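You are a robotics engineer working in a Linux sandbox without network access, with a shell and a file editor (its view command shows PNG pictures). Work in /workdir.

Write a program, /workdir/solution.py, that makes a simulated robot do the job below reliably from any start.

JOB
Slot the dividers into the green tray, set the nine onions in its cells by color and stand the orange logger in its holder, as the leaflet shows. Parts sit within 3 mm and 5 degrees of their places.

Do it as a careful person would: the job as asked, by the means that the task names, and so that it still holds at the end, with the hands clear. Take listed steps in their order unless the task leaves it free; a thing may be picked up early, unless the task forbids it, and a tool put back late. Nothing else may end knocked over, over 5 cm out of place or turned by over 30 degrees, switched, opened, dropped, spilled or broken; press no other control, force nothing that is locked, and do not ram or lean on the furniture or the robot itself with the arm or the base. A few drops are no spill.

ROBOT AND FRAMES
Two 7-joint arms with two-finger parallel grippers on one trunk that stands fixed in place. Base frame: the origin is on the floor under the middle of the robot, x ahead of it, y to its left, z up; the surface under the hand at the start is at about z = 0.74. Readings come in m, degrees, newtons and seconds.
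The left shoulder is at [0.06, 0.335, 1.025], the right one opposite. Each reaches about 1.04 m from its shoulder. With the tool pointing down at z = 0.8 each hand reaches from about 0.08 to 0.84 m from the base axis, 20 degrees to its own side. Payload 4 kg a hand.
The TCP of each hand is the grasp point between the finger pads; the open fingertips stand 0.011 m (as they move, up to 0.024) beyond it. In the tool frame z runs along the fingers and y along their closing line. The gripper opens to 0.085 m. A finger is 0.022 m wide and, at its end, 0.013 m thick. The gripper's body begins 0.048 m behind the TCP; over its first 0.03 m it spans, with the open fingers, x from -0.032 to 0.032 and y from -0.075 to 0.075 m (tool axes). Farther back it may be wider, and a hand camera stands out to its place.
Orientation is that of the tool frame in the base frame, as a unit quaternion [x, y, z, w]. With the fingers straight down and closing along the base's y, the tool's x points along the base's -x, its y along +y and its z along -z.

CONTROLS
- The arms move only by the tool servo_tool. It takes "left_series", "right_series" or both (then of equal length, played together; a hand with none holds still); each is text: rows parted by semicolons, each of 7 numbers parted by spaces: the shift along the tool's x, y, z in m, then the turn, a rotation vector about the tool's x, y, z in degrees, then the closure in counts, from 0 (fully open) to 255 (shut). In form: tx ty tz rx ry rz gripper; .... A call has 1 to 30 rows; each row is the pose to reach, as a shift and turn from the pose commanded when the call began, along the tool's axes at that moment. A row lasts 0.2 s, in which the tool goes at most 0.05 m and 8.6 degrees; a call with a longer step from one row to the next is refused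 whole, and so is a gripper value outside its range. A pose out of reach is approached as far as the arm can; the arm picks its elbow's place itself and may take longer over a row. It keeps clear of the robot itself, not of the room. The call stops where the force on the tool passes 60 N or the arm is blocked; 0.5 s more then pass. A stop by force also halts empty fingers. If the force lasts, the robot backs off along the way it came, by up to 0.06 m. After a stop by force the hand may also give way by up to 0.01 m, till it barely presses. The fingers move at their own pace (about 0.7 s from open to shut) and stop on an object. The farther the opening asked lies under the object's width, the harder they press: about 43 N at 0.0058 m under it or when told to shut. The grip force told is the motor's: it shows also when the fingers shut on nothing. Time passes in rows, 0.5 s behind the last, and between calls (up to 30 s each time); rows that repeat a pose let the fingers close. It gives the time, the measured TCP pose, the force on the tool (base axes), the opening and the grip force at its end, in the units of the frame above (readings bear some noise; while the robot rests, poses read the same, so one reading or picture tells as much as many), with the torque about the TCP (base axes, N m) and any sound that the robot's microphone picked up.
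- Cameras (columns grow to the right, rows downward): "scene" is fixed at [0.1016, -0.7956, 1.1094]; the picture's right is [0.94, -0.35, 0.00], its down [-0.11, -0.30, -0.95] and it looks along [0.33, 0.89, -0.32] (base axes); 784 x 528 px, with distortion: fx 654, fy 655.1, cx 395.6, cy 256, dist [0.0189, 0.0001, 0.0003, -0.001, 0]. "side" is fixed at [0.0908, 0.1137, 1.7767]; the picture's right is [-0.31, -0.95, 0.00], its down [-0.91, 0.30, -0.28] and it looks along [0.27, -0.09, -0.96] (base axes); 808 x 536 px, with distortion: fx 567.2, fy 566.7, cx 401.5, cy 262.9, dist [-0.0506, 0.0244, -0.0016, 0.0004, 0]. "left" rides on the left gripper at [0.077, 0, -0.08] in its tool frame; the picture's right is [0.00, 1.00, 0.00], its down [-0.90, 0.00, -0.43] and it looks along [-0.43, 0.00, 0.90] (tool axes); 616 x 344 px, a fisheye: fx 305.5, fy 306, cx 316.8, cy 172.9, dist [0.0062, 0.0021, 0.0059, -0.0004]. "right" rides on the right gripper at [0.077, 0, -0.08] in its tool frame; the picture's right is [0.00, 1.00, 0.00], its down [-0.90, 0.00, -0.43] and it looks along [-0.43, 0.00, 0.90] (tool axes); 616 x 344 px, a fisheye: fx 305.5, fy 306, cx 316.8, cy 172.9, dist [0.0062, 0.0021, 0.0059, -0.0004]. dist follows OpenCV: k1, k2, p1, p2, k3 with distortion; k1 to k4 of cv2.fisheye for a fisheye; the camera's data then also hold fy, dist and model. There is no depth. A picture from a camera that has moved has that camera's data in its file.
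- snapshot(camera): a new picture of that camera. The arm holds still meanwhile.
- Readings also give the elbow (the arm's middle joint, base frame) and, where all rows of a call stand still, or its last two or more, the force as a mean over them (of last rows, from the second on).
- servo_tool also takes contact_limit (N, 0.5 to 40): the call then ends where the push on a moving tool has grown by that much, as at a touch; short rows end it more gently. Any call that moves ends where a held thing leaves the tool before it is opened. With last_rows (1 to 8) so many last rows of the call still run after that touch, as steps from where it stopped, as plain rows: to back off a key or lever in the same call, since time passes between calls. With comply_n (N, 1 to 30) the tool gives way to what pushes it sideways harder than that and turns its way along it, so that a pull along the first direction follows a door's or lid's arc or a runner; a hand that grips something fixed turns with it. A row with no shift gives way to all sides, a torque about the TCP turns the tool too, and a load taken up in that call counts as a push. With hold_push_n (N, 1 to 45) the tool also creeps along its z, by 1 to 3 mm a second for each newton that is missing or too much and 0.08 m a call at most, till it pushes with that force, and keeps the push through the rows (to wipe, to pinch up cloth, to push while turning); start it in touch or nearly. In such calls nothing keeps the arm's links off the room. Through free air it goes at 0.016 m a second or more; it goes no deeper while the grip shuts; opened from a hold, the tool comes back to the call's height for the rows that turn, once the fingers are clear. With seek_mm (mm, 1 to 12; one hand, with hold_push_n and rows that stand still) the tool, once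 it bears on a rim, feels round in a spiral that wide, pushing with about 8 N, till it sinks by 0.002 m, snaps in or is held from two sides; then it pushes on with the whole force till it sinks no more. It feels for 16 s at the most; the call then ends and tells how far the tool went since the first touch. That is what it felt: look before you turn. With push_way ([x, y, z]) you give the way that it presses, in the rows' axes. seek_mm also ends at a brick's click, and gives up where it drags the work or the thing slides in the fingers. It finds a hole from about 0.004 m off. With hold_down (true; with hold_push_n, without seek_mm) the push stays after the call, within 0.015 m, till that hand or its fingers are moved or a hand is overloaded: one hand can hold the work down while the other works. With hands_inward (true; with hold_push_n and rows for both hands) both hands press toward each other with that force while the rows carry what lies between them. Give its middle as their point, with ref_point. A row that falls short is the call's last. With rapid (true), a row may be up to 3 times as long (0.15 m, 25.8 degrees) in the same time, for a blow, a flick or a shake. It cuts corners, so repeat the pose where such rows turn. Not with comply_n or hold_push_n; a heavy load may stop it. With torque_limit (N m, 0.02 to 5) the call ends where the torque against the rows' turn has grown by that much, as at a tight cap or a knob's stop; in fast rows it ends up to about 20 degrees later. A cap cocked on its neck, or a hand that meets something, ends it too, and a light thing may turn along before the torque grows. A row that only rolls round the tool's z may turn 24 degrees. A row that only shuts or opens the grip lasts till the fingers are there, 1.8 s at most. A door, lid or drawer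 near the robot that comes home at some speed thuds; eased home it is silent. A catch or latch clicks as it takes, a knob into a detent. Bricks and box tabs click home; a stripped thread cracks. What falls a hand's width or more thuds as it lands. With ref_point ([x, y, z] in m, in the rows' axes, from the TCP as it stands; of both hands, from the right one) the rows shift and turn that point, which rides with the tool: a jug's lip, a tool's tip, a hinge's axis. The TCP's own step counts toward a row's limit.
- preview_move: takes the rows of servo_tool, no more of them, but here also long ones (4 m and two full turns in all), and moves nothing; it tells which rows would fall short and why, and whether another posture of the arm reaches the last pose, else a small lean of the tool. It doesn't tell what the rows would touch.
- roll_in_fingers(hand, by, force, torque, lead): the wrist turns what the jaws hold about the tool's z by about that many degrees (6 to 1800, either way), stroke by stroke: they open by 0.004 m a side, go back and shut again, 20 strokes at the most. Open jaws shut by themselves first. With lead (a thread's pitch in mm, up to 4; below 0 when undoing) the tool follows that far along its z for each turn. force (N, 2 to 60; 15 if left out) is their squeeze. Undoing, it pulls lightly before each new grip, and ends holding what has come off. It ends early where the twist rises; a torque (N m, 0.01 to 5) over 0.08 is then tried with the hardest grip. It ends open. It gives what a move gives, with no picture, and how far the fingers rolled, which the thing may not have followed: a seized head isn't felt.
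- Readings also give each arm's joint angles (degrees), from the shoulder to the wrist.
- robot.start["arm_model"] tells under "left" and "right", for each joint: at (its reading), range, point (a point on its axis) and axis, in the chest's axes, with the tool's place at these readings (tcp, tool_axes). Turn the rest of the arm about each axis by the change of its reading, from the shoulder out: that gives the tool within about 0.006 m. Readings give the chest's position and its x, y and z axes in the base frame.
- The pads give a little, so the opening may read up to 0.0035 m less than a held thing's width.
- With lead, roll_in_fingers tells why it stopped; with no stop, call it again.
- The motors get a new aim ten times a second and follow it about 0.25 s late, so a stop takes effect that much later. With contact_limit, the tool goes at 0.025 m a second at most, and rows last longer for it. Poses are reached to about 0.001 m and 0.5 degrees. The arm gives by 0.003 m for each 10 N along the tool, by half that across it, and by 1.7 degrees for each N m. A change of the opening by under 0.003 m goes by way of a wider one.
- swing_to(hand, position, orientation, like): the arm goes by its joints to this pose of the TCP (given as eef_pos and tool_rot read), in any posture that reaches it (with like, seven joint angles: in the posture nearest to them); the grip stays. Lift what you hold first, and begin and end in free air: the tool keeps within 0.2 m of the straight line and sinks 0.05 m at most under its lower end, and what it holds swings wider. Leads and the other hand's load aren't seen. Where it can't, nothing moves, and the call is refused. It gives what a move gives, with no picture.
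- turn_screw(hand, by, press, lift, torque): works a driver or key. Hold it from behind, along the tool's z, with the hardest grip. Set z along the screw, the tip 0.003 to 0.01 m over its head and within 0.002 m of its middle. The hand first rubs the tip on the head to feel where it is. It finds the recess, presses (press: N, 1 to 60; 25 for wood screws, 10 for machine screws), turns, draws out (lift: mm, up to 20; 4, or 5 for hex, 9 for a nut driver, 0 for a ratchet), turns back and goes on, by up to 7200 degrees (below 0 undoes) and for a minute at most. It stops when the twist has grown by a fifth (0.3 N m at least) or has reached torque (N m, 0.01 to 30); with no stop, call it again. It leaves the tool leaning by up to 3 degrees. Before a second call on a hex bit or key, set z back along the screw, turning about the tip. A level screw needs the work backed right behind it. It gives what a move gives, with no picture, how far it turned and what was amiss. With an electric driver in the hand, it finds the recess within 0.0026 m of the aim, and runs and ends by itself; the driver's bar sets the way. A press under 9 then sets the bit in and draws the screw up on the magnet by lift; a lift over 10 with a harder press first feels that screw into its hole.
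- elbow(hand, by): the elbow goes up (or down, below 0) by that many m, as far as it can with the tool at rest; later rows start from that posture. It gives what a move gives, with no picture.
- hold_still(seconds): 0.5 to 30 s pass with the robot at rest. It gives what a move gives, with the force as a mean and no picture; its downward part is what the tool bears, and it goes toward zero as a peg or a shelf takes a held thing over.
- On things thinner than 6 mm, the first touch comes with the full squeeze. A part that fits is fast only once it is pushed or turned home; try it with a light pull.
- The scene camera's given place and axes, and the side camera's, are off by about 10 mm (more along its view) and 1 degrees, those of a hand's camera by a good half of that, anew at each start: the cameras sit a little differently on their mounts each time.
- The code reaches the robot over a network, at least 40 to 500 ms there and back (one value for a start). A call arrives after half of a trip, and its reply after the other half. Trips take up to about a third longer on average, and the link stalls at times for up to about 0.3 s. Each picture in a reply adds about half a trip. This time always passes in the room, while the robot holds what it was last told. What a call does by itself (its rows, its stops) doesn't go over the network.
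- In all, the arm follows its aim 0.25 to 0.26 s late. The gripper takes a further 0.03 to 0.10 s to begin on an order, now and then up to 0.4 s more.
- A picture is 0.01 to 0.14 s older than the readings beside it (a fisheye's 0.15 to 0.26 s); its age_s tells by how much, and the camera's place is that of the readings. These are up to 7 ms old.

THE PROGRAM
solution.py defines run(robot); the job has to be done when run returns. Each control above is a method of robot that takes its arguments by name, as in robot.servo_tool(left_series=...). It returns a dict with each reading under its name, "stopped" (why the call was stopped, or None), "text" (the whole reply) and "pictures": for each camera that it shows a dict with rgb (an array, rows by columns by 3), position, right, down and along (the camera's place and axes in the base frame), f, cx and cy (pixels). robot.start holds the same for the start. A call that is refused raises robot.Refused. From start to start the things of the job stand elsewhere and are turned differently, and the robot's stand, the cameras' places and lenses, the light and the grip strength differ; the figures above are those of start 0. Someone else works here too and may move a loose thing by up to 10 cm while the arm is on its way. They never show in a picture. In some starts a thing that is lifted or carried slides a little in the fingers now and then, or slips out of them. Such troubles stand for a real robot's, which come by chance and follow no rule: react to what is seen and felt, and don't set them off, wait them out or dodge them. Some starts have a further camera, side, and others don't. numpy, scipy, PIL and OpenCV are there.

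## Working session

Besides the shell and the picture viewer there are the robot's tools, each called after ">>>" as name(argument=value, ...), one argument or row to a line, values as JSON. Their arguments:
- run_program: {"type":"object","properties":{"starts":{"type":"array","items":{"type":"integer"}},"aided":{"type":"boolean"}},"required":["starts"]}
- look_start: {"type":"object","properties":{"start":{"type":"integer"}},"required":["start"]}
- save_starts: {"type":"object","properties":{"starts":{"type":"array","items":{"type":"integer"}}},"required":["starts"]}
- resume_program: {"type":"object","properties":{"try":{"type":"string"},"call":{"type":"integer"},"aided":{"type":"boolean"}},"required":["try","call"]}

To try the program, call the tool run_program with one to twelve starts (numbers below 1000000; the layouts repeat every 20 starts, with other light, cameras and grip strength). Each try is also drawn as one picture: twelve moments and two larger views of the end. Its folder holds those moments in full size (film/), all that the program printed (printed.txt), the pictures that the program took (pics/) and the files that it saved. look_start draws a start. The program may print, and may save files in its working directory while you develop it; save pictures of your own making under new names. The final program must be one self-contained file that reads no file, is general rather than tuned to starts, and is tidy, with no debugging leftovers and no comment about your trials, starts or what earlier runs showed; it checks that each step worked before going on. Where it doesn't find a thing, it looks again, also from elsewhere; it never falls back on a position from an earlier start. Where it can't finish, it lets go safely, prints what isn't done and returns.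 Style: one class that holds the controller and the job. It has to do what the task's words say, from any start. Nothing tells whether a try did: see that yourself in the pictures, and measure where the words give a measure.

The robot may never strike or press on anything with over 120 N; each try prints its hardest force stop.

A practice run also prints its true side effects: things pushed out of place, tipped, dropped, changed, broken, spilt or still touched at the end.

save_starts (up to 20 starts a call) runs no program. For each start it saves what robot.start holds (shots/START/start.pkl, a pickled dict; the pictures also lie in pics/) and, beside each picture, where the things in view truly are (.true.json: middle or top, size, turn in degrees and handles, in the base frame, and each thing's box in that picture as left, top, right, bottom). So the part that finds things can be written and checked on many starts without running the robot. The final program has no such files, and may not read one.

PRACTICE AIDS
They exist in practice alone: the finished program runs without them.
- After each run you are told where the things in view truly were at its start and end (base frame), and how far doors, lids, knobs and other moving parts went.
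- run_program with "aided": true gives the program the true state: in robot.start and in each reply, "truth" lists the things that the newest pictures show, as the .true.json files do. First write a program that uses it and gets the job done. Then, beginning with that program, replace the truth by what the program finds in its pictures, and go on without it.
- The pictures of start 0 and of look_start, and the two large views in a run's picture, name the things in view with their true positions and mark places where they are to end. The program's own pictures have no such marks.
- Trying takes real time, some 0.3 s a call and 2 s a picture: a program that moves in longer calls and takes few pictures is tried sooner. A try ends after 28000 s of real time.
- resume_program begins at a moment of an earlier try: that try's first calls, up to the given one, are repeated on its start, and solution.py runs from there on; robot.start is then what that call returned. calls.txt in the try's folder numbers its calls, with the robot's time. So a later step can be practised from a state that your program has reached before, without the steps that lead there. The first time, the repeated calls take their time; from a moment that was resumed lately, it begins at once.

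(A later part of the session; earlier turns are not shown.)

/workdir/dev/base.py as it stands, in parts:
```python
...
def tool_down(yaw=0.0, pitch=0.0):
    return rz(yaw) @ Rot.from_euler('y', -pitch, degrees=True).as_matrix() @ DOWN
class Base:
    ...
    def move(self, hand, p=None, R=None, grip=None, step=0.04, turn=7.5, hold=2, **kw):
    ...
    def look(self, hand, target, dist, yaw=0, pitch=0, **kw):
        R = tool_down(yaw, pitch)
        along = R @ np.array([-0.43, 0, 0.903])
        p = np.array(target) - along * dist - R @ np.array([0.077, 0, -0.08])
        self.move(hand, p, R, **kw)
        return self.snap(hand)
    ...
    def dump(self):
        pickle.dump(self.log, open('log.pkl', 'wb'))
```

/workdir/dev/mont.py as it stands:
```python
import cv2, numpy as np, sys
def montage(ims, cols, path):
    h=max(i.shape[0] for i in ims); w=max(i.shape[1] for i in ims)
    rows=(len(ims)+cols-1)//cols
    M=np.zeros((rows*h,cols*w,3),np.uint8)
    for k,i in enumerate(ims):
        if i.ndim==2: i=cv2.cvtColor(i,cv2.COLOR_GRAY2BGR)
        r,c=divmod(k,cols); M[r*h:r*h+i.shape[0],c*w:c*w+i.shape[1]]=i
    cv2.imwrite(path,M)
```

View /workdir/view/a.png

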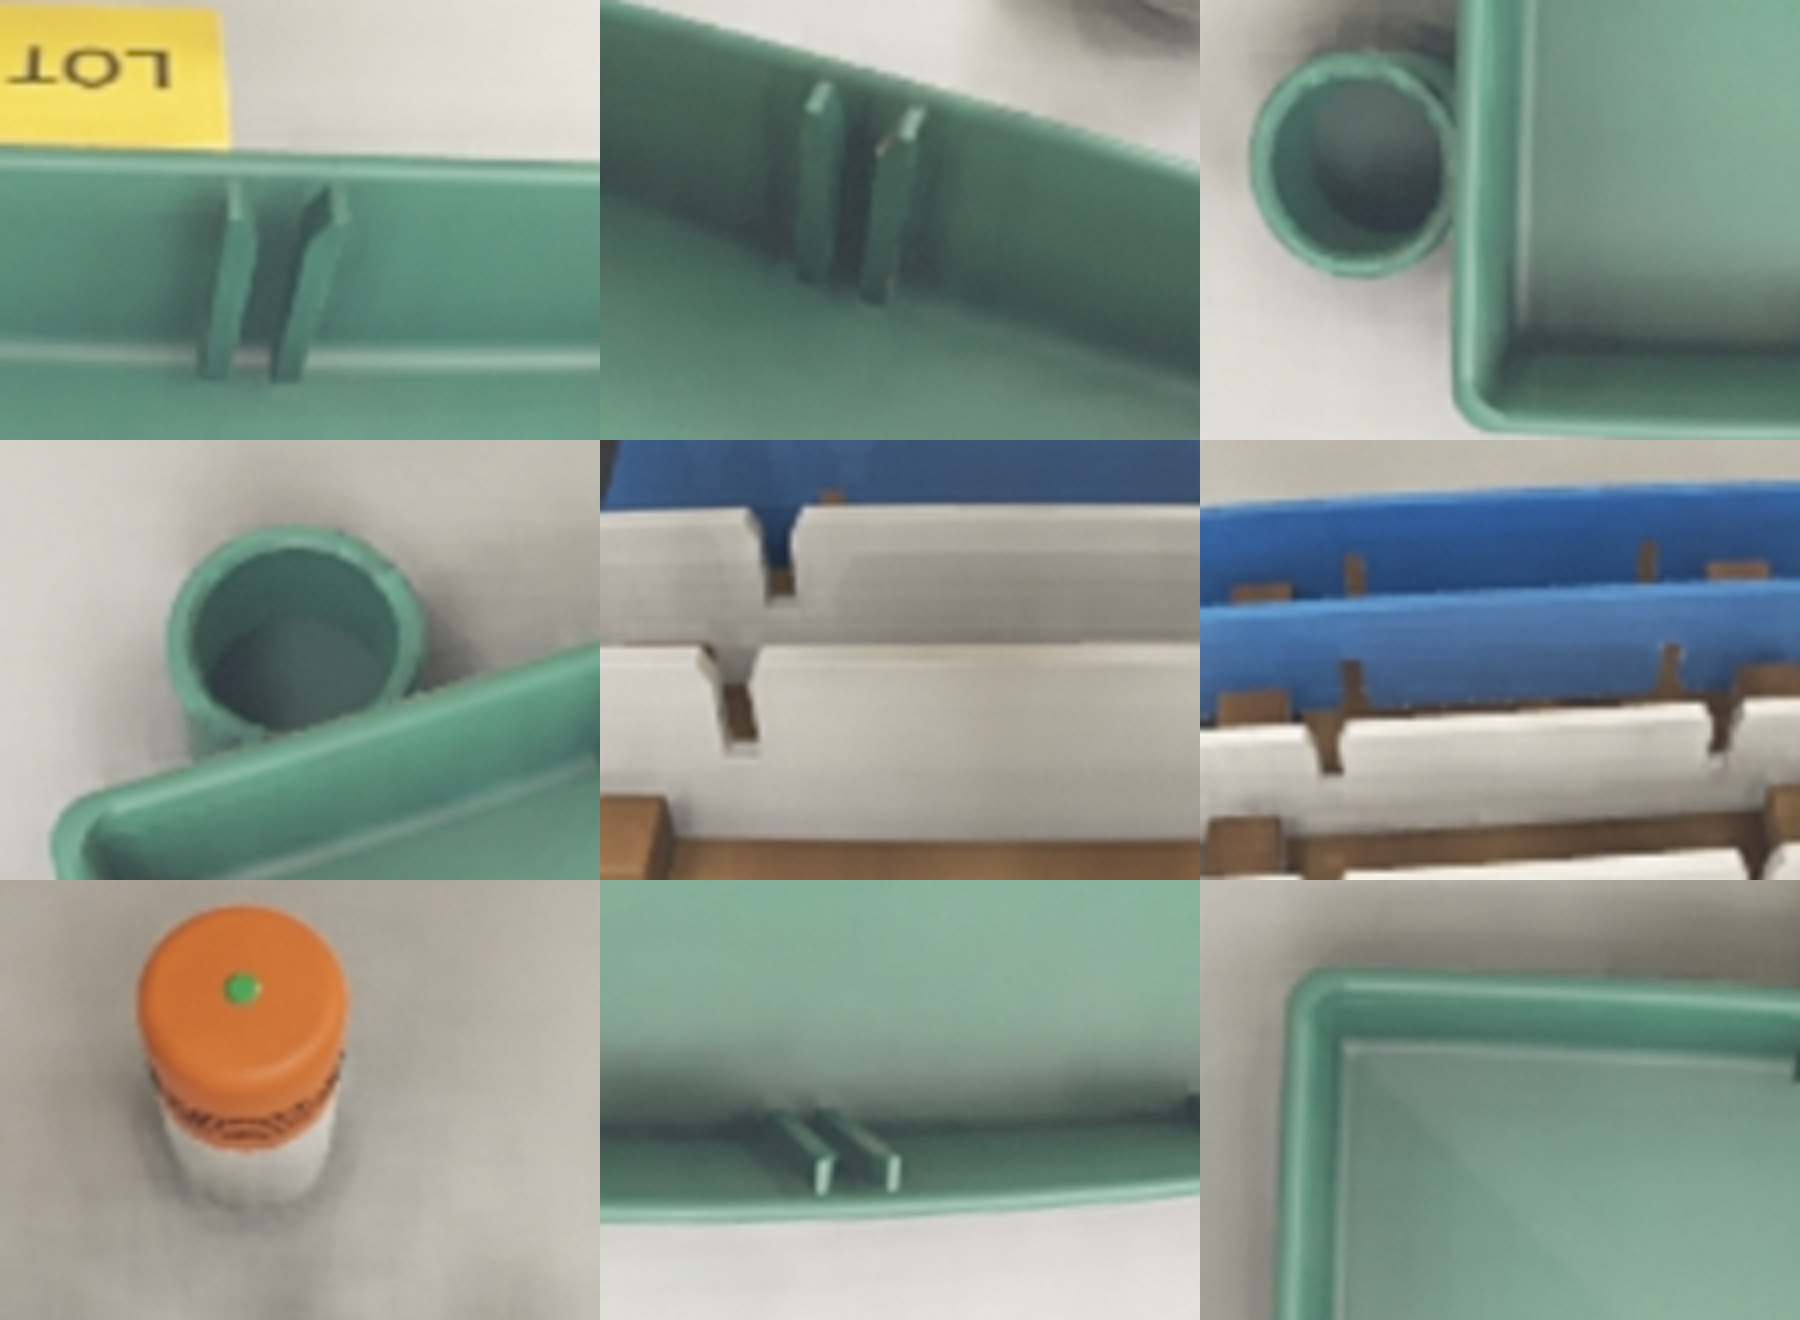

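```bash
cd /workdir/dev; cat > geo.py <<'E'
import numpy as np, cv2
from scipy.spatial.transform import Rotation as Rot
from scipy.optimize import least_squares
from scipy.ndimage import map_coordinates, gaussian_filter1d
np.set_printoptions(precision=4,suppress=True,linewidth=200)
def orth(M):
    u,_,v=np.linalg.svd(M); return u@v
def proj_cam(pic,Q):
    r=np.hypot(Q[...,0],Q[...,1])+1e-12; th=np.arctan2(r,Q[...,2]); k=pic['dist']; t2=th*th
    td=th*(1+t2*(k[0]+t2*(k[1]+t2*(k[2]+t2*k[3]))))
    return np.stack([pic['f']*td*Q[...,0]/r+pic['cx'],pic['fy']*td*Q[...,1]/r+pic['cy']],-1)
def rays_cam(pic,uv):
    uv=np.asarray(uv,float); x=(uv[...,0]-pic['cx'])/pic['f']; y=(uv[...,1]-pic['cy'])/pic['fy']; td=np.hypot(x,y)+1e-12; th=td.copy(); k=pic['dist']
    for _ in range(8):
        t2=th*th; th=td/(1+t2*(k[0]+t2*(k[1]+t2*(k[2]+t2*k[3]))))
    s=np.sin(th)/td
    return np.stack([x*s,y*s,np.cos(th)],-1)
def given(pic): return np.array(pic['position']),orth(np.c_[pic['right'],pic['down'],pic['along']])
M0=Rot.from_euler('y',-25.5,degrees=True).as_matrix()@np.array([[0,-1,0],[1,0,0],[0,0,1.]])
def from_eef(st,h):
    R=Rot.from_quat(st[h+'_tool_rot']).as_matrix()
    return np.array(st[h+'_eef_pos'])+R@[0.077,0,-0.08],R@M0
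def corr(pose,c):
    C,R=pose; return C+R@c[:3],R@Rot.from_rotvec(c[3:6]).as_matrix()
def proj(pic,pose,P): return proj_cam(pic,(P-pose[0])@pose[1])
def rz(a): c,s=np.cos(a),np.sin(a); return np.array([[c,-s,0],[s,c,0],[0,0,1]])
def sample(img,uv):
    sh=uv.shape[:-1]; m=uv.reshape(-1,1,2).astype(np.float32)
    out=[cv2.remap(img,m[i:i+30000,:,0],m[i:i+30000,:,1],cv2.INTER_LINEAR,borderMode=cv2.BORDER_REPLICATE) for i in range(0,len(m),30000)]
    return np.concatenate(out).reshape(sh+img.shape[2:])
E
cat > fit1.py <<'E'
from geo import *
import pickle,sys
from mont import montage
L=[l for l in pickle.load(open('../runs/003_start0/log.pkl','rb')) if l[1]=='left'][:10]
def edges(a,b,n=40):
    P=[];T=[];N=[]
    for sx,sy in[(1,0),(-1,0),(0,1),(0,-1)]:
        t=np.linspace(-1,1,n)*.92
        p=np.c_[np.full(n,sx*a),t*b,np.zeros(n)] if sx else np.c_[t*a,np.full(n,sy*b),np.zeros(n)]
        P.append(p);T.append(np.tile([abs(sy),abs(sx),0],(n,1)));N.append(np.tile([sx,sy,0],(n,1)))
    return map(np.concatenate,(P,T,N))
def world(x):
    P,T,N=edges(x[4],x[5]); R=rz(x[2]); return P@R.T+[x[0],x[1],x[3]],T@R.T,N@R.T
for mode in ['given','eef','mix']:
 for sig in ['chroma','R']:
  poses=[given(l[2]) if mode=='given' else from_eef(l[3],'left') if mode=='eef' else (from_eef(l[3],'left')[0],given(l[2])[1]) for l in L]
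  x=np.r_[0.387,0.091,np.radians(88),0.777,0.1215,0.113,np.zeros(6),0.0,0.0]
  for it,w in enumerate([20,12,6,4,3,3]):
    obs=[];vis=[]
    for l,pose in zip(L,poses):
        pic=l[2]; f=pic['rgb'].astype(np.float32); cp=corr(pose,x[6:12])
        P,T,N=world(x); uv=proj(pic,cp,P); t=proj(pic,cp,P+T*1e-3)-uv; t/=np.linalg.norm(t,axis=1)[:,None]; n=np.c_[t[:,1],-t[:,0]]
        n*=np.sign(((proj(pic,cp,P+N*1e-3)-uv)*n).sum(1))[:,None]
        ok=(((cp[0]-P)*N).sum(1)<-0.003)&(uv[:,0]>8)&(uv[:,0]<600)&(uv[:,1]>8)&(uv[:,1]<336)
        s=np.arange(-w-3,w+3.01,.25); pr=sample(f,uv[:,None]+s[None,:,None]*n[:,None])
        ch=(pr[...,1]-pr[...,0]); 
        g=-gaussian_filter1d(ch,3,axis=1,order=1) if sig=='chroma' or it<2 else gaussian_filter1d(pr[...,0],3,axis=1,order=1)
        k=g[:,12:-12].argmax(1)+12; i=np.arange(len(k)); d=(g[i,k-1]-g[i,k+1])/(2*(g[i,k-1]-2*g[i,k]+g[i,k+1])-1e-9)
        off=s[k]+.25*np.clip(d,-1,1)
        ok&=(ch[i,k-10]>18)&(np.abs(ch[i,k+10])<14)&(pr[i,k+10].min(1)>100)
        obs.append((np.where(ok)[0],(uv+off[:,None]*n)[ok],n[ok]))
    def res(x,split=False):
        P,T,N=world(x); r=[]
        for l,pose,(i,q,n) in zip(L,poses,obs):
            cp=corr(pose,x[6:12]); v=cp[0]-P[i]; 
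            # rounded rim: centre line inset by rr, silhouette offset along the normal to the view ray
            rr=x[13]; nn=np.cross(T[i],v); nn/=np.linalg.norm(nn,axis=1)[:,None]; nn*=np.sign(nn[:,2])[:,None]
            Q=P[i]-rr*(N[i]+[0,0,1])+rr*nn
            r.append(((proj(l[2],cp,Q)-q)*n).sum(1)+x[12])
        return r if split else np.concatenate(r+[x[6:9]/0.01*.3,x[9:12]/0.02*.3,[x[12]*.3,(x[13]-.001)*300]])
    o=least_squares(res,x,loss='soft_l1',f_scale=.3,x_scale=np.r_[np.full(12,1e-3),1,1e-3]); x=o.x
  r=res(x,True)
  print(mode,sig,x[:2],np.degrees(x[2]).round(2),x[3:6],x[6:9]*1000,np.degrees(x[9:12]),x[12:],'rms',np.sqrt(np.mean(np.concatenate(r)**2)).round(3),[round(float(np.sqrt(np.mean(a**2))),2) for a in r])
  pickle.dump(x,open(f'x_{mode}_{sig}.pkl','wb'))
E
python3 fit1.py
```

```text
given chroma [0.3855 0.0922] 88.32 [0.7773 0.1217 0.1128] [ 1.9599  1.8001 -3.6423] [-0.5383 -0.6668 -0.2843] [0.0407 0.0022] rms 0.357 [0.19, 0.39, 0.36, 0.14, 0.24, 0.26, 0.52, 0.2, 0.79, 0.47]
given R [0.3856 0.0925] 88.29 [0.7781 0.1226 0.1138] [ 2.6612  2.1745 -3.6008] [-0.3912 -0.8439 -0.3168] [-0.6573  0.0041] rms 0.479 [0.48, 0.42, 0.3, 0.3, 0.36, 0.29, 0.6, 0.52, 0.94, 0.53]
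eef chroma [0.3865 0.0921] 88.26 [0.7762 0.1217 0.1127] [ 1.8022  2.1431 -3.771 ] [-0.4444 -0.6347 -0.1635] [-0.1054 -0.0001] rms 0.439 [0.19, 0.45, 0.38, 0.17, 0.25, 0.51, 0.47, 0.19, 1.02, 0.71]
eef R [0.3866 0.0922] 88.17 [0.7761 0.1225 0.1138] [ 2.1474  2.1527 -3.4542] [-0.3436 -0.7776 -0.2042] [-1.339  -0.0003] rms 0.382 [0.5, 0.38, 0.45, 0.29, 0.25, 0.21, 0.35, 0.38, 0.56, 0.16]
mix chroma [0.3864 0.0922] 88.26 [0.7772 0.1217 0.1127] [ 1.9959  2.0848 -4.324 ] [-0.5244 -0.6403 -0.2339] [0.1153 0.0013] rms 0.445 [0.23, 0.42, 0.37, 0.18, 0.24, 0.25, 0.4, 0.18, 1.21, 0.67]
mix R [0.3864 0.0924] 88.2 [0.7767 0.1225 0.1137] [ 2.3561  2.0325 -3.5787] [-0.4222 -0.7711 -0.246 ] [-1.0831  0.0009] rms 0.429 [0.5, 0.44, 0.4, 0.29, 0.27, 0.24, 0.27, 0.64, 0.76, 0.27]
```

```bash
cd /workdir; cat dev/base.py > solution.py; cat >> solution.py <<'E'
def run(robot):
    b = Base(robot)
    c = np.array([0.386,0.091,0.777])
    b.move('right', [0.4,-0.45,1.05])
    b.move('left', [0.42,0.12,0.98], tool_down(90))
    for yaw,pitch,d in [(90,-25,0.28),(135,-10,0.26),(180,-25,0.28),(180,5,0.24),(225,-20,0.3),(270,-20,0.26),(180,-25,0.2),(90,5,0.22)]:
        b.look('left', c, d, yaw, pitch)
    b.move('left', [0.386,0.091,0.86], tool_down(180))
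    for d in [[0.01,0,0],[0.003,0,0],[0.001,0,0],[0.0005,0,0],[-0.0005,0,0],[-0.001,0,0],[0,0.001,0],[0,-0.001,0],[0,0,-0.002],[0,0,-0.005],[0,0,-0.01],[0,0,-0.03],[0,0,0.03],[0,0,-0.03]]:
        b.move('left', b.cmd['left'][0]+d, hold=1)
    for a in [0.2,-0.2,1,3,-4]:
        b.move('left', R=rz(a)@b.cmd['left'][1], hold=1)
    b.move('left', b.cmd['left'][0]+[0,0,0.03], step=0.003, hold=1)
    b.move('left', b.cmd['left'][0]+[0,0,-0.03], step=0.003, hold=1)
    b.move('left', b.cmd['left'][0]+[0,0,0.03], contact_limit=2, hold=1)
    b.move('left', b.cmd['left'][0]+[0,0,-0.03], contact_limit=2, hold=1)
    for g in [30,60,90,110,130,160,190,210,230,255,230,190,130,90,0]:
        s=b.move('left', grip=g, hold=0); print(g, s['left_finger_gap'], s['left_gripper_force'])
    # fingertip height by touching the table
    b.move('left', [0.55,0.22,0.86])
    for g in [0,60,110,190,255]:
        b.move('left', [0.55,0.22,0.78], grip=g)
        s=b.move('left', [0.55,0.22,0.74], contact_limit=3, step=0.002, hold=0); print(g, s['left_eef_pos'], s['left_wrist_force'], s['left_finger_gap'])
        print(s['text'] if g==0 else '')
        s=robot.hold_still(seconds=0.5); print(s['left_eef_pos'], s['left_wrist_force'], s.get('left_mean force'))
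    b.move('left', [0.55,0.22,0.80])
    print(robot.preview_move(left_series='0 0 -0.1 0 0 0 0; 0.5 0 -0.1 0 0 0 0'))
    print(robot.preview_move(left_series='0 0 -0.1 0 0 0 0; 0.1 0 -0.1 0 0 0 0'))
    b.dump()
E
```

```text
(no output)
```

>>> run_program(
  starts=[0],
  aided=true,
)

```text
start 0: the program ran to its end; ended at 108 s after 76 calls; force stops 0; side effects: none; picture: runs/004_start0/film.png
truly, at the start (base frame, m): trial tray middle [0.398, 0.107, 0.758], turned 88.0 degrees; white divider middle [0.374, 0.356, 0.766], turned -16.0 degrees; blue divider middle [0.393, 0.426, 0.766], turned -16.0 degrees; white divider middle [0.364, 0.322, 0.766], turned -16.0 degrees; blue divider middle [0.383, 0.391, 0.766], turned -16.0 degrees; humidity logger middle [0.528, 0.33, 0.769], turned 43.0 degrees; small white onion middle [0.386, -0.232, 0.761], turned -94.0 degrees; small brown onion middle [0.49, -0.328, 0.762], turned -83.0 degrees; small red onion middle [0.292, -0.09, 0.761], turned -109.0 degrees; small brown onion middle [0.496, -0.097, 0.762], turned -11.0 degrees; small red onion middle [0.267, -0.35, 0.761], turned -101.0 degrees; small white onion middle [0.502, -0.182, 0.761], turned 119.0 degrees; small red onion middle [0.392, -0.312, 0.761], turned -81.0 degrees; small white onion middle [0.386, -0.109, 0.761], turned 173.0 degrees; small brown onion middle [0.278, -0.202, 0.762], turned 48.0 degrees; leaflet middle [0.752, 0.022, 0.873], turned -93.0 degrees
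truly, at the end (base frame, m): trial tray middle [0.398, 0.107, 0.758], turned 88.0 degrees; white divider middle [0.374, 0.356, 0.766], turned -16.0 degrees; blue divider middle [0.393, 0.426, 0.766], turned -16.0 degrees; white divider middle [0.364, 0.322, 0.766], turned -16.0 degrees; blue divider middle [0.383, 0.391, 0.766], turned -16.0 degrees; humidity logger middle [0.528, 0.33, 0.769], turned 43.0 degrees; small white onion middle [0.386, -0.232, 0.761], turned -94.0 degrees; small brown onion middle [0.49, -0.328, 0.762], turned -83.0 degrees; small red onion middle [0.292, -0.09, 0.761], turned -109.0 degrees; small brown onion middle [0.496, -0.097, 0.762], turned -11.0 degrees; small red onion middle [0.267, -0.35, 0.761], turned -101.0 degrees; small white onion middle [0.502, -0.182, 0.761], turned 119.0 degrees; small red onion middle [0.392, -0.312, 0.761], turned -81.0 degrees; small white onion middle [0.386, -0.109, 0.761], turned 173.0 degrees; small brown onion middle [0.278, -0.202, 0.762], turned 48.0 degrees; wooden comb stand middle [0.379, 0.374, 0.75], turned -106.0 degrees
truly, parts that move: brown mailer left inner wall turns from 90 (shut) to 0 (open) degrees: 0 at the start, 0 to 0 on the way, 0 at the end
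_top_z': [0.74, 0.76]}], 'pictures': {}}
{'stopped': None, 'text': 'every row is in reach', 'every row is in reach': '', 'truth': [{'name': 'trial tray', 'centre': [0.398, 0.107, 0.758], 'size': [0.275, 0.248, 0.037], 'yaw': 88.0, 'tilt': 0, 'foot_top_z': [0.74, 0.777]}, {'name': 'white divider', 'centre': [0.374, 0.356, 0.766], 'size': [0.235, 0.004, 0.032], 'yaw': -16.0, 'tilt': 0, 'foot_top_z': [0.75, 0.782]}, {'name': 'blue divider', 'centre': [0.393, 0.426, 0.766], 'size': [0.217, 0.004, 0.032], 'yaw': -16.0, 'tilt': 0, 'foot_top_z': [0.75, 0.782]}, {'name': 'white divider', 'centre': [0.364, 0.322, 0.766], 'size': [0.235, 0.004, 0.032], 'yaw': -16.0, 'tilt': 0, 'foot_top_z': [0.75, 0.782]}, {'name': 'blue divider', 'centre': [0.383, 0.391, 0.766], 'size': [0.217, 0.004, 0.032], 'yaw': -16.0, 'tilt': 0, 'foot_top_z': [0.75, 0.782]}, {'name': 'humidity logger', 'centre': [0.528, 0.33, 0.769], 'size': [0.024, 0.024, 0.058], 'yaw': 43.0, 'tilt': 0, 'foot_top_z': [0.74, 0.798]}, {'name': 'small white onion', 'centre': [0.386, -0.232, 0.761], 'size': [0.046, 0.046, 0.041], 'yaw': -94.0, 'tilt': 0, 'foot_top_z': [0.74, 0.781]}, {'name': 'small brown onion', 'centre': [0.49, -0.328, 0.762], 'size': [0.048, 0.049, 0.043], 'yaw': -83.0, 'tilt': 0, 'foot_top_z': [0.74, 0.783]}, {'name': 'small red onion', 'centre': [0.292, -0.09, 0.761], 'size': [0.047, 0.048, 0.042], 'yaw': -109.0, 'tilt': 0, 'foot_top_z': [0.74, 0.782]}, {'name': 'small brown onion', 'centre': [0.496, -0.097, 0.762], 'size': [0.048, 0.049, 0.043], 'yaw': -11.0, 'tilt': 0, 'foot_top_z': [0.74, 0.783]}, {'name': 'small red onion', 'centre': [0.267, -0.35, 0.761], 'size': [0.047, 0.048, 0.042], 'yaw': -101.0, 'tilt': 0, 'foot_top_z': [0.74, 0.782]}, {'name': 'small white onion', 'centre': [0.502, -0.182, 0.761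], 'size': [0.046, 0.046, 0.041], 'yaw': 119.0, 'tilt': 0, 'foot_top_z': [0.74, 0.781]}, {'name': 'small red onion', 'centre': [0.392, -0.312, 0.761], 'size': [0.047, 0.048, 0.042], 'yaw': -81.0, 'tilt': 0, 'foot_top_z': [0.74, 0.782]}, {'name': 'small white onion', 'centre': [0.386, -0.109, 0.761], 'size': [0.046, 0.046, 0.041], 'yaw': 173.0, 'tilt': 0, 'foot_top_z': [0.74, 0.781]}, {'name': 'small brown onion', 'centre': [0.278, -0.202, 0.762], 'size': [0.048, 0.049, 0.043], 'yaw': 48.0, 'tilt': 0, 'foot_top_z': [0.74, 0.783]}, {'name': 'wooden comb stand', 'centre': [0.379, 0.374, 0.75], 'size': [0.144, 0.14, 0.02], 'yaw': -106.0, 'tilt': 0, 'foot_top_z': [0.74, 0.76]}], 'pictures': {}}
```

```bash
cd /workdir; cat runs/004_start0/printed.txt | cut -c1-900 | sed 's/move left//; s/J \[.*\] \[/[/'
```

```text
move right [ 0.4  -0.45  1.05] err mm [-0.7 -1.5 -1.1] deg [0. 0. 0.] F [-0.2, -0.7, 0.4] 0.0853 None clock 2.3 [360.0, -40.0]
 [0.42 0.12 0.98] err mm [-1.4  0.5  0.7] deg [0.08 0.08 0.  ] F [0.0, -0.4, 1.2] 0.0851 None clock 5.7 [180.0, -300.0]
 [0.386  0.1247 0.952 ] err mm [-0.6 -0.2  1.1] deg [-0.07  0.1   0.06] F [-0.3, 0.1, 0.3] 0.0851 None clock 7.5 [180.0, -280.0]
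 [0.3912 0.0858 0.9355] err mm [0.7 0.8 1.1] deg [ 0.17 -0.01 -0.09] F [-0.4, 0.1, -0.1] 0.0851 None clock 10.1 [230.0, -250.0]
 [0.3523 0.091  0.952 ] err mm [-0.1  0.2  0.2] deg [-0.34 -0.18 -0.07] F [-0.1, -0.1, -0.4] 0.0851 None clock 12.9 [250.0, -170.0]
 [0.424  0.091  0.9109] err mm [ 0.2  0.5 -1.3] deg [0.   0.04 0.  ] F [0.8, 0.0, 0.7] 0.0851 None clock 15.2 [270.0, -200.0]
 [0.3744 0.0794 0.9742] err mm [-0.2  0.4 -0.3] deg [-0.09 -0.22 -0.03] F [-0.2, 0.6, -0.5] 0.0851 None clock 17.8 [290.0, -110.0]
 [0.386  0.0708 0.9343] err mm [-0.6  1.2  0.2] deg [-0.05  0.07  0.09] F [0.5, 0.1, 0.2] 0.0851 None clock 20.2 [360.0, -100.0]
 [0.3516 0.091  0.872 ] err mm [-0.4  0.4 -0.9] deg [ 0.11 -0.07  0.02] F [0.8, -0.2, -0.5] 0.0851 None clock 24.0 [290.0, -170.0]
 [0.386  0.0631 0.8937] err mm [-0.1  0.9  1.1] deg [0.19 0.16 0.09] F [-0.4, -0.5, 0.0] 0.0851 None clock 27.8 [190.0, -290.0]
 [0.386 0.091 0.86 ] err mm [-0.8 -0.5  0.2] deg [-0.   -0.23 -0.23] F [0.3, 0.3, 0.8] 0.0851 None clock 31.6 [270.0, -200.0]
 [0.396 0.091 0.86 ] err mm [-1.1 -0.4 -1.2] deg [-0.   -0.23 -0.23] F [-0.4, -0.1, 0.7] 0.0851 None clock 32.6 [270.0, -200.0]
 [0.399 0.091 0.86 ] err mm [-0.3  0.5  0.4] deg [-0.   -0.23 -0.23] F [0.3, 1.0, -0.5] 0.0851 None clock 33.6 [270.0, -200.0]
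 [0.4   0.091 0.86 ] err mm [-0.6  0.2  0.1] deg [-0.   -0.23 -0.23] F [0.4, 0.5, 0.2] 0.0851 None clock 34.6 [270.0, -200.0]
 [0.4005 0.091  0.86  ] err mm [ 0.  -0.2  0.4] deg [-0.   -0.23 -0.23] F [-0.3, 0.3, -0.2] 0.0851 None clock 35.6 [270.0, -200.0]
 [0.4   0.091 0.86 ] err mm [-0.5 -0.1  0.2] deg [-0.   -0.23 -0.23] F [0.3, -0.4, 0.1] 0.0851 None clock 36.6 [270.0, -200.0]
 [0.399 0.091 0.86 ] err mm [-0.6  0.3  0.3] deg [-0.   -0.23 -0.23] F [-0.1, -0.4, -0.1] 0.0851 None clock 37.8 [270.0, -200.0]
 [0.399 0.092 0.86 ] err mm [-0.6 -0.7  0.3] deg [-0.   -0.23 -0.23] F [-0.6, 0.5, 0.0] 0.0851 None clock 38.8 [270.0, -200.0]
 [0.399 0.091 0.86 ] err mm [-0.6  0.3  0.3] deg [-0.   -0.23 -0.23] F [1.3, 0.1, -0.6] 0.0851 None clock 39.8 [270.0, -200.0]
 [0.399 0.091 0.858] err mm [-1.3  0.6 -0.1] deg [-0.   -0.23 -0.23] F [-0.2, -0.5, -0.2] 0.0851 None clock 40.8 [270.0, -200.0]
 [0.399 0.091 0.853] err mm [-0.6  1.4  0.8] deg [-0.   -0.23 -0.23] F [0.2, -0.1, 1.0] 0.0851 None clock 41.8 [270.0, -200.0]
 [0.399 0.091 0.843] err mm [-0.1  0.9 -0.4] deg [-0.   -0.23 -0.23] F [-0.2, 0.1, 0.7] 0.0851 None clock 42.8 [270.0, -200.0]
 [0.399 0.091 0.813] err mm [0.1 2.  0.6] deg [-0.   -0.23 -0.23] F [0.0, 0.0, 0.6] 0.0851 None clock 43.9 [270.0, -200.0]
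 [0.399 0.091 0.843] err mm [-0.1  1.3 -0.4] deg [-0.11 -0.23 -0.23] F [0.6, 0.1, 0.2] 0.0851 None clock 44.9 [270.0, -200.0]
 [0.399 0.091 0.813] err mm [-1.9  0.3  0.4] deg [-0.   -0.23 -0.23] F [-0.7, 1.1, 0.0] 0.0851 None clock 45.9 [270.0, -200.0]
 [0.399 0.091 0.813] err mm [-0.9  0.2  0.5] deg [ 0.   -0.23  0.14] F [-0.2, 0.2, 0.1] 0.0851 None clock 46.9 [270.0, -200.0]
 [0.399 0.091 0.813] err mm [0.3 0.8 0.8] deg [-0.   -0.23  0.34] F [0.6, 0.6, 0.0] 0.0851 None clock 47.9 [270.0, -200.0]
 [0.399 0.091 0.813] err mm [-1.1  0.2  0.5] deg [ 0.   -0.23 -0.2 ] F [-0.8, 0.3, -0.4] 0.0851 None clock 49.0 [270.0, -200.0]
 [0.399 0.091 0.813] err mm [0.2 0.3 0.7] deg [-0.11 -0.23  0.13] F [0.9, 0.1, -0.3] 0.0851 None clock 50.0 [270.0, -200.0]
 [0.399 0.091 0.813] err mm [-0.1 -0.1 -0.2] deg [-0.   -0.23  0.  ] F [0.1, -0.9, 0.1] 0.0851 None clock 51.0 [270.0, -200.0]
 [0.399 0.091 0.843] err mm [-0.4  0.8  1.4] deg [-0.11 -0.23  0.  ] F [-0.5, 0.3, 0.2] 0.0851 None clock 54.0 [270.0, -200.0]
 [0.399 0.091 0.813] err mm [-0.7 -0.1  0.2] deg [-0.   -0.23  0.  ] F [0.1, 0.2, -1.4] 0.0851 None clock 57.0 [270.0, -200.0]
 [0.399 0.091 0.843] err mm [-1.2  0.8 -0.9] deg [-0.11 -0.23  0.  ] F [0.3, -0.1, -0.4] 0.0851 None clock 59.0 [270.0, -200.0]
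 [0.399 0.091 0.813] err mm [-1.2  1.2  0.5] deg [-0.   -0.23  0.  ] F [-0.3, 0.2, -1.0] 0.0851 None clock 61.1 [270.0, -200.0]
 [0.399 0.091 0.813] err mm [-1.2  1.2  0.5] deg [-0.   -0.23  0.  ] F [-0.3, -0.6, -0.2] 0.0752 None clock 62.1 [270.0, -200.0]
30 0.0752 0.1
 [0.399 0.091 0.813] err mm [-1.2  1.2  0.5] deg [-0.   -0.23  0.  ] F [-0.1, 0.5, 0.3] 0.0652 None clock 63.1 [270.0, -200.0]
60 0.0652 0.0
 [0.399 0.091 0.813] err mm [-1.2  1.2  0.5] deg [-0.   -0.23  0.  ] F [-0.3, -0.7, -1.0] 0.0552 None clock 64.1 [270.0, -200.0]
90 0.0552 0.1
 [0.399 0.091 0.813] err mm [-1.2  1.2  0.5] deg [-0.   -0.23  0.  ] F [0.1, -0.3, 1.0] 0.0483 None clock 65.1 [270.0, -200.0]
110 0.0483 0.1
 [0.399 0.091 0.813] err mm [-1.2  1.2  0.5] deg [-0.   -0.23  0.  ] F [-0.1, -0.3, -0.1] 0.0422 None clock 66.2 [270.0, -200.0]
130 0.0422 0.1
 [0.399 0.091 0.813] err mm [-1.2  1.2  0.5] deg [-0.   -0.23  0.  ] F [0.2, 0.7, -0.2] 0.0325 None clock 67.2 [270.0, -200.0]
160 0.0325 0.1
 [0.399 0.091 0.813] err mm [-1.2  1.2  0.5] deg [-0.   -0.23  0.  ] F [0.2, -0.3, 0.0] 0.0211 None clock 68.2 [270.0, -200.0]
190 0.0211 0.0
 [0.399 0.091 0.813] err mm [-1.2  1.2  0.5] deg [-0.   -0.23  0.  ] F [0.0, 1.0, 0.3] 0.0152 None clock 69.2 [270.0, -200.0]
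210 0.0152 0.0
 [0.399 0.091 0.813] err mm [-1.2  1.2  0.5] deg [-0.   -0.23  0.  ] F [1.0, -0.2, 0.4] 0.0085 None clock 70.3 [270.0, -200.0]
230 0.0085 0.1
 [0.399 0.091 0.813] err mm [-1.2  1.2  0.5] deg [-0.   -0.23  0.  ] F [-0.5, -0.8, 0.2] 0.0 None clock 71.3 [270.0, -200.0]
255 0.0 34.9
 [0.399 0.091 0.813] err mm [-1.2  1.2  0.5] deg [-0.   -0.23  0.  ] F [0.7, -0.4, 0.7] 0.0081 None clock 72.3 [270.0, -200.0]
230 0.0081 0.0
 [0.399 0.091 0.813] err mm [-1.2  1.2  0.5] deg [-0.   -0.23  0.  ] F [0.3, 0.4, 0.3] 0.0219 None clock 73.3 [270.0, -200.0]
190 0.0219 0.1
 [0.399 0.091 0.813] err mm [-1.2  1.2  0.5] deg [-0.   -0.23  0.  ] F [0.1, -0.9, -0.4] 0.0421 None clock 74.4 [270.0, -200.0]
130 0.0421 0.0
 [0.399 0.091 0.813] err mm [-1.2  1.2  0.5] deg [-0.   -0.23  0.  ] F [0.1, 0.8, 0.2] 0.0548 None clock 75.4 [270.0, -200.0]
90 0.0548 0.0
 [0.399 0.091 0.813] err mm [-1.2  1.2  0.5] deg [-0.   -0.23  0.  ] F [-0.1, 0.3, 0.6] 0.0848 None clock 76.6 [270.0, -200.0]
0 0.0848 0.1
 [0.55 0.22 0.86] err mm [-0.7  0.1  0.5] deg [-0.   -0.11  0.  ] F [0.0, -0.2, 0.3] 0.0848 None clock 78.8 [240.0, -210.0]
 [0.55 0.22 0.78] err mm [-3.1  1.6  2.4] deg [-0.   -0.11  0.  ] F [0.2, 0.1, -0.5] 0.0848 None clock 80.2 [240.0, -210.0]
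 [0.55 0.22 0.74] err mm [-0.8  0.8 10.9] deg [-0.   -0.11  0.  ] F [1.0, -0.3, 2.5] 0.0855 stopped in row 18 (left hand): the force on the tool changed by as much as was asked; the commanded pose now lies on the row's line, as far along as the tool got clock 84.5 [240.0, -210.0]
0 [0.5492, 0.2208, 0.7509] [1.0, -0.3, 2.5] 0.0855
clock: 84.5
left_eef_pos: [0.5492, 0.2208, 0.7509]
left_tool_rot: [1.0, 0.0, 0.001, 0.0]
left_wrist_force: [1.0, -0.3, 2.5]
left_moment: [0.0, 0.0, 0.02]
left_finger_gap: 0.0855
left_gripper_force: 0.5
left_joint angles: [17.4, 47.4, 7.9, 95.4, -9.4, 37.8, -4.6]
left_elbow: [0.3593, 0.2421, 1.309]
right_eef_pos: [0.3994, -0.4512, 1.0488]
right_tool_rot: [0.001, 1.0, 0.0, 0.001]
right_wrist_force: [0.0, -0.6, 0.4]
right_moment: [-0.01, 0.0, -0.01]
right_finger_gap: 0.0853
right_gripper_force: 0.0
right_joint angles: [-76.4, 32.5, -90.0, 96.0, 32.7, 84.8, 163.1]
right_elbow: [0.1016, -0.5489, 1.3835]
left joints allow a turn about the tool's z of: [240.0, -210.0]
chest position: [-0.0001, 0.0002, 1.0248]
chest axes: [[1.0, 0.0, 0.0], [0.0, 1.0, 0.0], [0.0, 0.0, 1.0]]
stopped in row 18 (left hand): the force on the tool changed by as much as was asked; the commanded pose now lies on the row's line, as far along as the tool got
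[0.5492, 0.2208, 0.751] [-0.3, -0.8, 0.6] [-0.11, 0.14, 0.35]
 [0.55 0.22 0.78] err mm [ 0.2 -0.2 -0.8] deg [ 0.   -0.11  0.  ] F [-0.2, 0.6, 0.2] 0.0646 None clock 86.8 [240.0, -210.0]
 [0.55 0.22 0.74] err mm [ 0.3 -1.  17.5] deg [0. 0. 0.] F [1.2, 0.0, 0.4] 0.065 stopped in row 14 (left hand): the force on the tool changed by as much as was asked; the commanded pose now lies on the row's line, as far along as the tool got clock 90.1 [240.0, -210.0]
60 [0.5503, 0.219, 0.7575] [1.2, 0.0, 0.4] 0.065

[0.5503, 0.2191, 0.7575] [0.7, -0.3, -0.1] [0.07, 0.06, 0.13]
 [0.55 0.22 0.78] err mm [0.1 0.3 0.8] deg [0.   0.11 0.  ] F [0.5, 0.1, 0.3] 0.0487 None clock 92.4 [240.0, -210.0]
 [0.55 0.22 0.74] err mm [-0.1  0.5 21.1] deg [0.   0.11 0.  ] F [0.5, -1.0, 0.3] 0.0487 stopped in row 11 (left hand): the force on the tool changed by as much as was asked; the commanded pose now lies on the row's line, as far along as the tool got clock 95.3 [240.0, -210.0]
110 [0.5499, 0.2205, 0.7611] [0.5, -1.0, 0.3] 0.0487

[0.55, 0.2205, 0.7611] [0.0, -0.5, -0.1] [-0.25, -0.26, 0.21]
 [0.55 0.22 0.78] err mm [ 0.  -1.2 -1.5] deg [0. 0. 0.] F [0.3, -0.4, -0.7] 0.0224 None clock 97.7 [240.0, -210.0]
 [0.55 0.22 0.74] err mm [ 0.8  0.1 24. ] deg [0. 0. 0.] F [-0.4, 0.3, 1.3] 0.0224 stopped in row 10 (left hand): the force on the tool changed by as much as was asked; the commanded pose now lies on the row's line, as far along as the tool got clock 100.3 [240.0, -210.0]
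190 [0.5508, 0.2201, 0.764] [-0.4, 0.3, 1.3] 0.0224

[0.5498, 0.2204, 0.7643] [-0.7, -0.3, 0.6] [-0.19, 0.19, 0.02]
 [0.55 0.22 0.78] err mm [0.4 1.1 0.5] deg [0. 0. 0.] F [0.2, -0.9, -0.3] 0.0 None clock 102.7 [240.0, -210.0]
 [0.55 0.22 0.74] err mm [ 0.1  0.4 24. ] deg [0. 0. 0.] F [-0.4, -0.1, 0.1] 0.0 stopped in row 11 (left hand): the force on the tool changed by as much as was asked; the commanded pose now lies on the row's line, as far along as the tool got clock 105.6 [240.0, -210.0]
255 [0.5501, 0.2204, 0.764] [-0.4, -0.1, 0.1] 0.0

[0.5501, 0.2205, 0.764] [-0.5, -0.7, 0.2] [0.03, -0.06, -0.04]
 [0.55 0.22 0.8 ] err mm [ 0.3 -3.   0.1] deg [0. 0. 0.] F [0.1, 0.9, 0.7] 0.0 None clock 107.9 [240.0, -210.0]
{'stopped': None, 'text': 'left hand would fall short: row 2 (row 2: joint 4 at its end (1 is at the shoulder); short by 0.286 m and 0.0 degrees; no clear posture reaches the last pose from here)', 'left hand would fall short': 'row 2 (row 2: joint 4 at its end (1 is at the shoulder); short by 0.286 m and 0.0 degrees; no clear posture reaches the last pose from here)', 'truth': [{'name': 'trial tray', 'centre': [0.398, 0.107, 0.758], 'size': [0.275, 0.248, 0.037], 'yaw': 88.0, 'tilt': 0, 'foot_top_z': [0.74, 0.777]}, {'name': 'white divider', 'centre': [0.374, 0.356, 0.766], 'size': [0.235, 0.004, 0.032], 'yaw': -16.0, 'tilt': 0, 'foot_top_z': [0.75, 0.782]}, {'name': 'blue divider', 'centre': [0.393, 0.426, 0.766], 'size': [0.217, 0.004, 0.032], 'yaw': -16.0, 'tilt': 0, 'foot_top_z': [0.75, 0.782]}, {'name': 'white divider', 'centre': [0.364, 0.322, 0.766], 'size': [0.235, 0.004, 0.032]
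{'stopped': None, 'text': 'every row is in reach', 'every row is in reach': '', 'truth': [{'name': 'trial tray', 'centre': [0.398, 0.107, 0.758], 'size': [0.275, 0.248, 0.037], 'yaw': 88.0, 'tilt': 0, 'foot_top_z': [0.74, 0.777]}, {'name': 'white divider', 'centre': [0.374, 0.356, 0.766], 'size': [0.235, 0.004, 0.032], 'yaw': -16.0, 'tilt': 0, 'foot_top_z': [0.75, 0.782]}, {'name': 'blue divider', 'centre': [0.393, 0.426, 0.766], 'size': [0.217, 0.004, 0.032], 'yaw': -16.0, 'tilt': 0, 'foot_top_z': [0.75, 0.782]}, {'name': 'white divider', 'centre': [0.364, 0.322, 0.766], 'size': [0.235, 0.004, 0.032], 'yaw': -16.0, 'tilt': 0, 'foot_top_z': [0.75, 0.782]}, {'name': 'blue divider', 'centre': [0.383, 0.391, 0.766], 'size': [0.217, 0.004, 0.032], 'yaw': -16.0, 'tilt': 0, 'foot_top_z': [0.75, 0.782]}, {'name': 'humidity logger', 'centre': [0.528, 0.33, 0.769], 'size': [0.024, 0.024, 0.058], 
```

```bash
cd /workdir/dev; sed -e "s#^L=.*#L=[l for l in pickle.load(open('../runs/004_start0/log.pkl','rb')) if l[1]=='left']#" -e "s/for sig in \['chroma','R'\]/for sig in ['chroma']/" -e "s/(x\[13\]-.001)\*300/(x[13]-.001)*30000/" fit1.py > fit2.py; python3 fit2.py;  sed -e "s#^L=.*#L=[l for l in pickle.load(open('../runs/004_start0/log.pkl','rb')) if l[1]=='left']+[l for l in pickle.load(open('../runs/003_start0/log.pkl','rb')) if l[1]=='left'][:8]#" fit2.py > fit3.py; python3 fit3.py; python3 -c "
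from geo import *
from mont import *
import pickle
L=pickle.load(open('../runs/004_start0/log.pkl','rb'))
for tag,h,p,d,T in L:
    a=given(p); b=from_eef(d,h); print(1000*(a[0]-b[0]), Rot.from_matrix(a[1]@b[1].T).as_rotvec(degrees=True))
montage([l[2]['rgb'][...,::-1] for l in L],3,'../view/a.png')
"
```

```text
given chroma [0.3855 0.0916] 87.91 [0.7781 0.124  0.1149] [ 1.5185  3.1783 -7.1413] [-0.3661 -0.6405  0.0882] [-1.1854  0.001 ] rms 0.168 [0.13, 0.16, 0.15, 0.15, 0.13, 0.16, 0.21, 0.25]
eef chroma [0.3863 0.0914] 88.57 [0.776  0.1208 0.1119] [ 1.6344  1.6969 -2.6935] [-0.6006 -0.6248 -0.4951] [0.6189 0.001 ] rms 0.243 [0.25, 0.3, 0.15, 0.34, 0.13, 0.27, 0.22, 0.25]
mix chroma [0.3864 0.0916] 88.08 [0.7763 0.1214 0.1124] [ 1.1339  2.2612 -3.227 ] [-0.5297 -0.5651 -0.0735] [0.2247 0.001 ] rms 0.224 [0.15, 0.16, 0.28, 0.16, 0.29, 0.17, 0.26, 0.24]
given chroma [0.3856 0.0917] 88.27 [0.7767 0.1217 0.1127] [ 1.3092  1.9914 -3.8505] [-0.5449 -0.6185 -0.2282] [0.1493 0.001 ] rms 0.252 [0.22, 0.16, 0.15, 0.2, 0.23, 0.28, 0.28, 0.22, 0.15, 0.39, 0.58, 0.25, 0.19, 0.17, 0.22, 0.22]
eef chroma [0.3865 0.0916] 88.23 [0.7762 0.1218 0.1128] [ 1.3184  1.8935 -3.5971] [-0.5272 -0.6197 -0.136 ] [0.017 0.001] rms 0.308 [0.56, 0.19, 0.15, 0.34, 0.21, 0.25, 0.23, 0.31, 0.22, 0.51, 0.4, 0.27, 0.22, 0.39, 0.34, 0.21]
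mix chroma [0.3865 0.0916] 88.21 [0.7767 0.1217 0.1127] [ 1.3359  2.0089 -4.1062] [-0.5695 -0.6115 -0.1904] [0.1204 0.001 ] rms 0.269 [0.13, 0.13, 0.23, 0.2, 0.38, 0.19, 0.29, 0.23, 0.2, 0.48, 0.43, 0.27, 0.18, 0.31, 0.3, 0.32]
[-1.0157  0.0544  0.2123] [ 0.0706 -0.0108 -0.0383]
[-0.8136  0.1386  0.2679] [-0.0532 -0.0514 -0.0689]
[-1.3429  0.2309  0.2418] [-0.0144 -0.0948 -0.0441]
[-1.1352  0.2     0.3794] [ 0.0164  0.019  -0.1089]
[-0.636  -0.353   0.1137] [ 0.0507  0.0127 -0.1222]
[-1.0426  0.0171  0.2282] [ 0.1042 -0.001  -0.1804]
[-0.7478  0.0896 -0.0899] [-0.0607 -0.0803 -0.1455]
[-0.93    0.2166  0.289 ] [ 0.0127 -0.0412  0.003 ]
```

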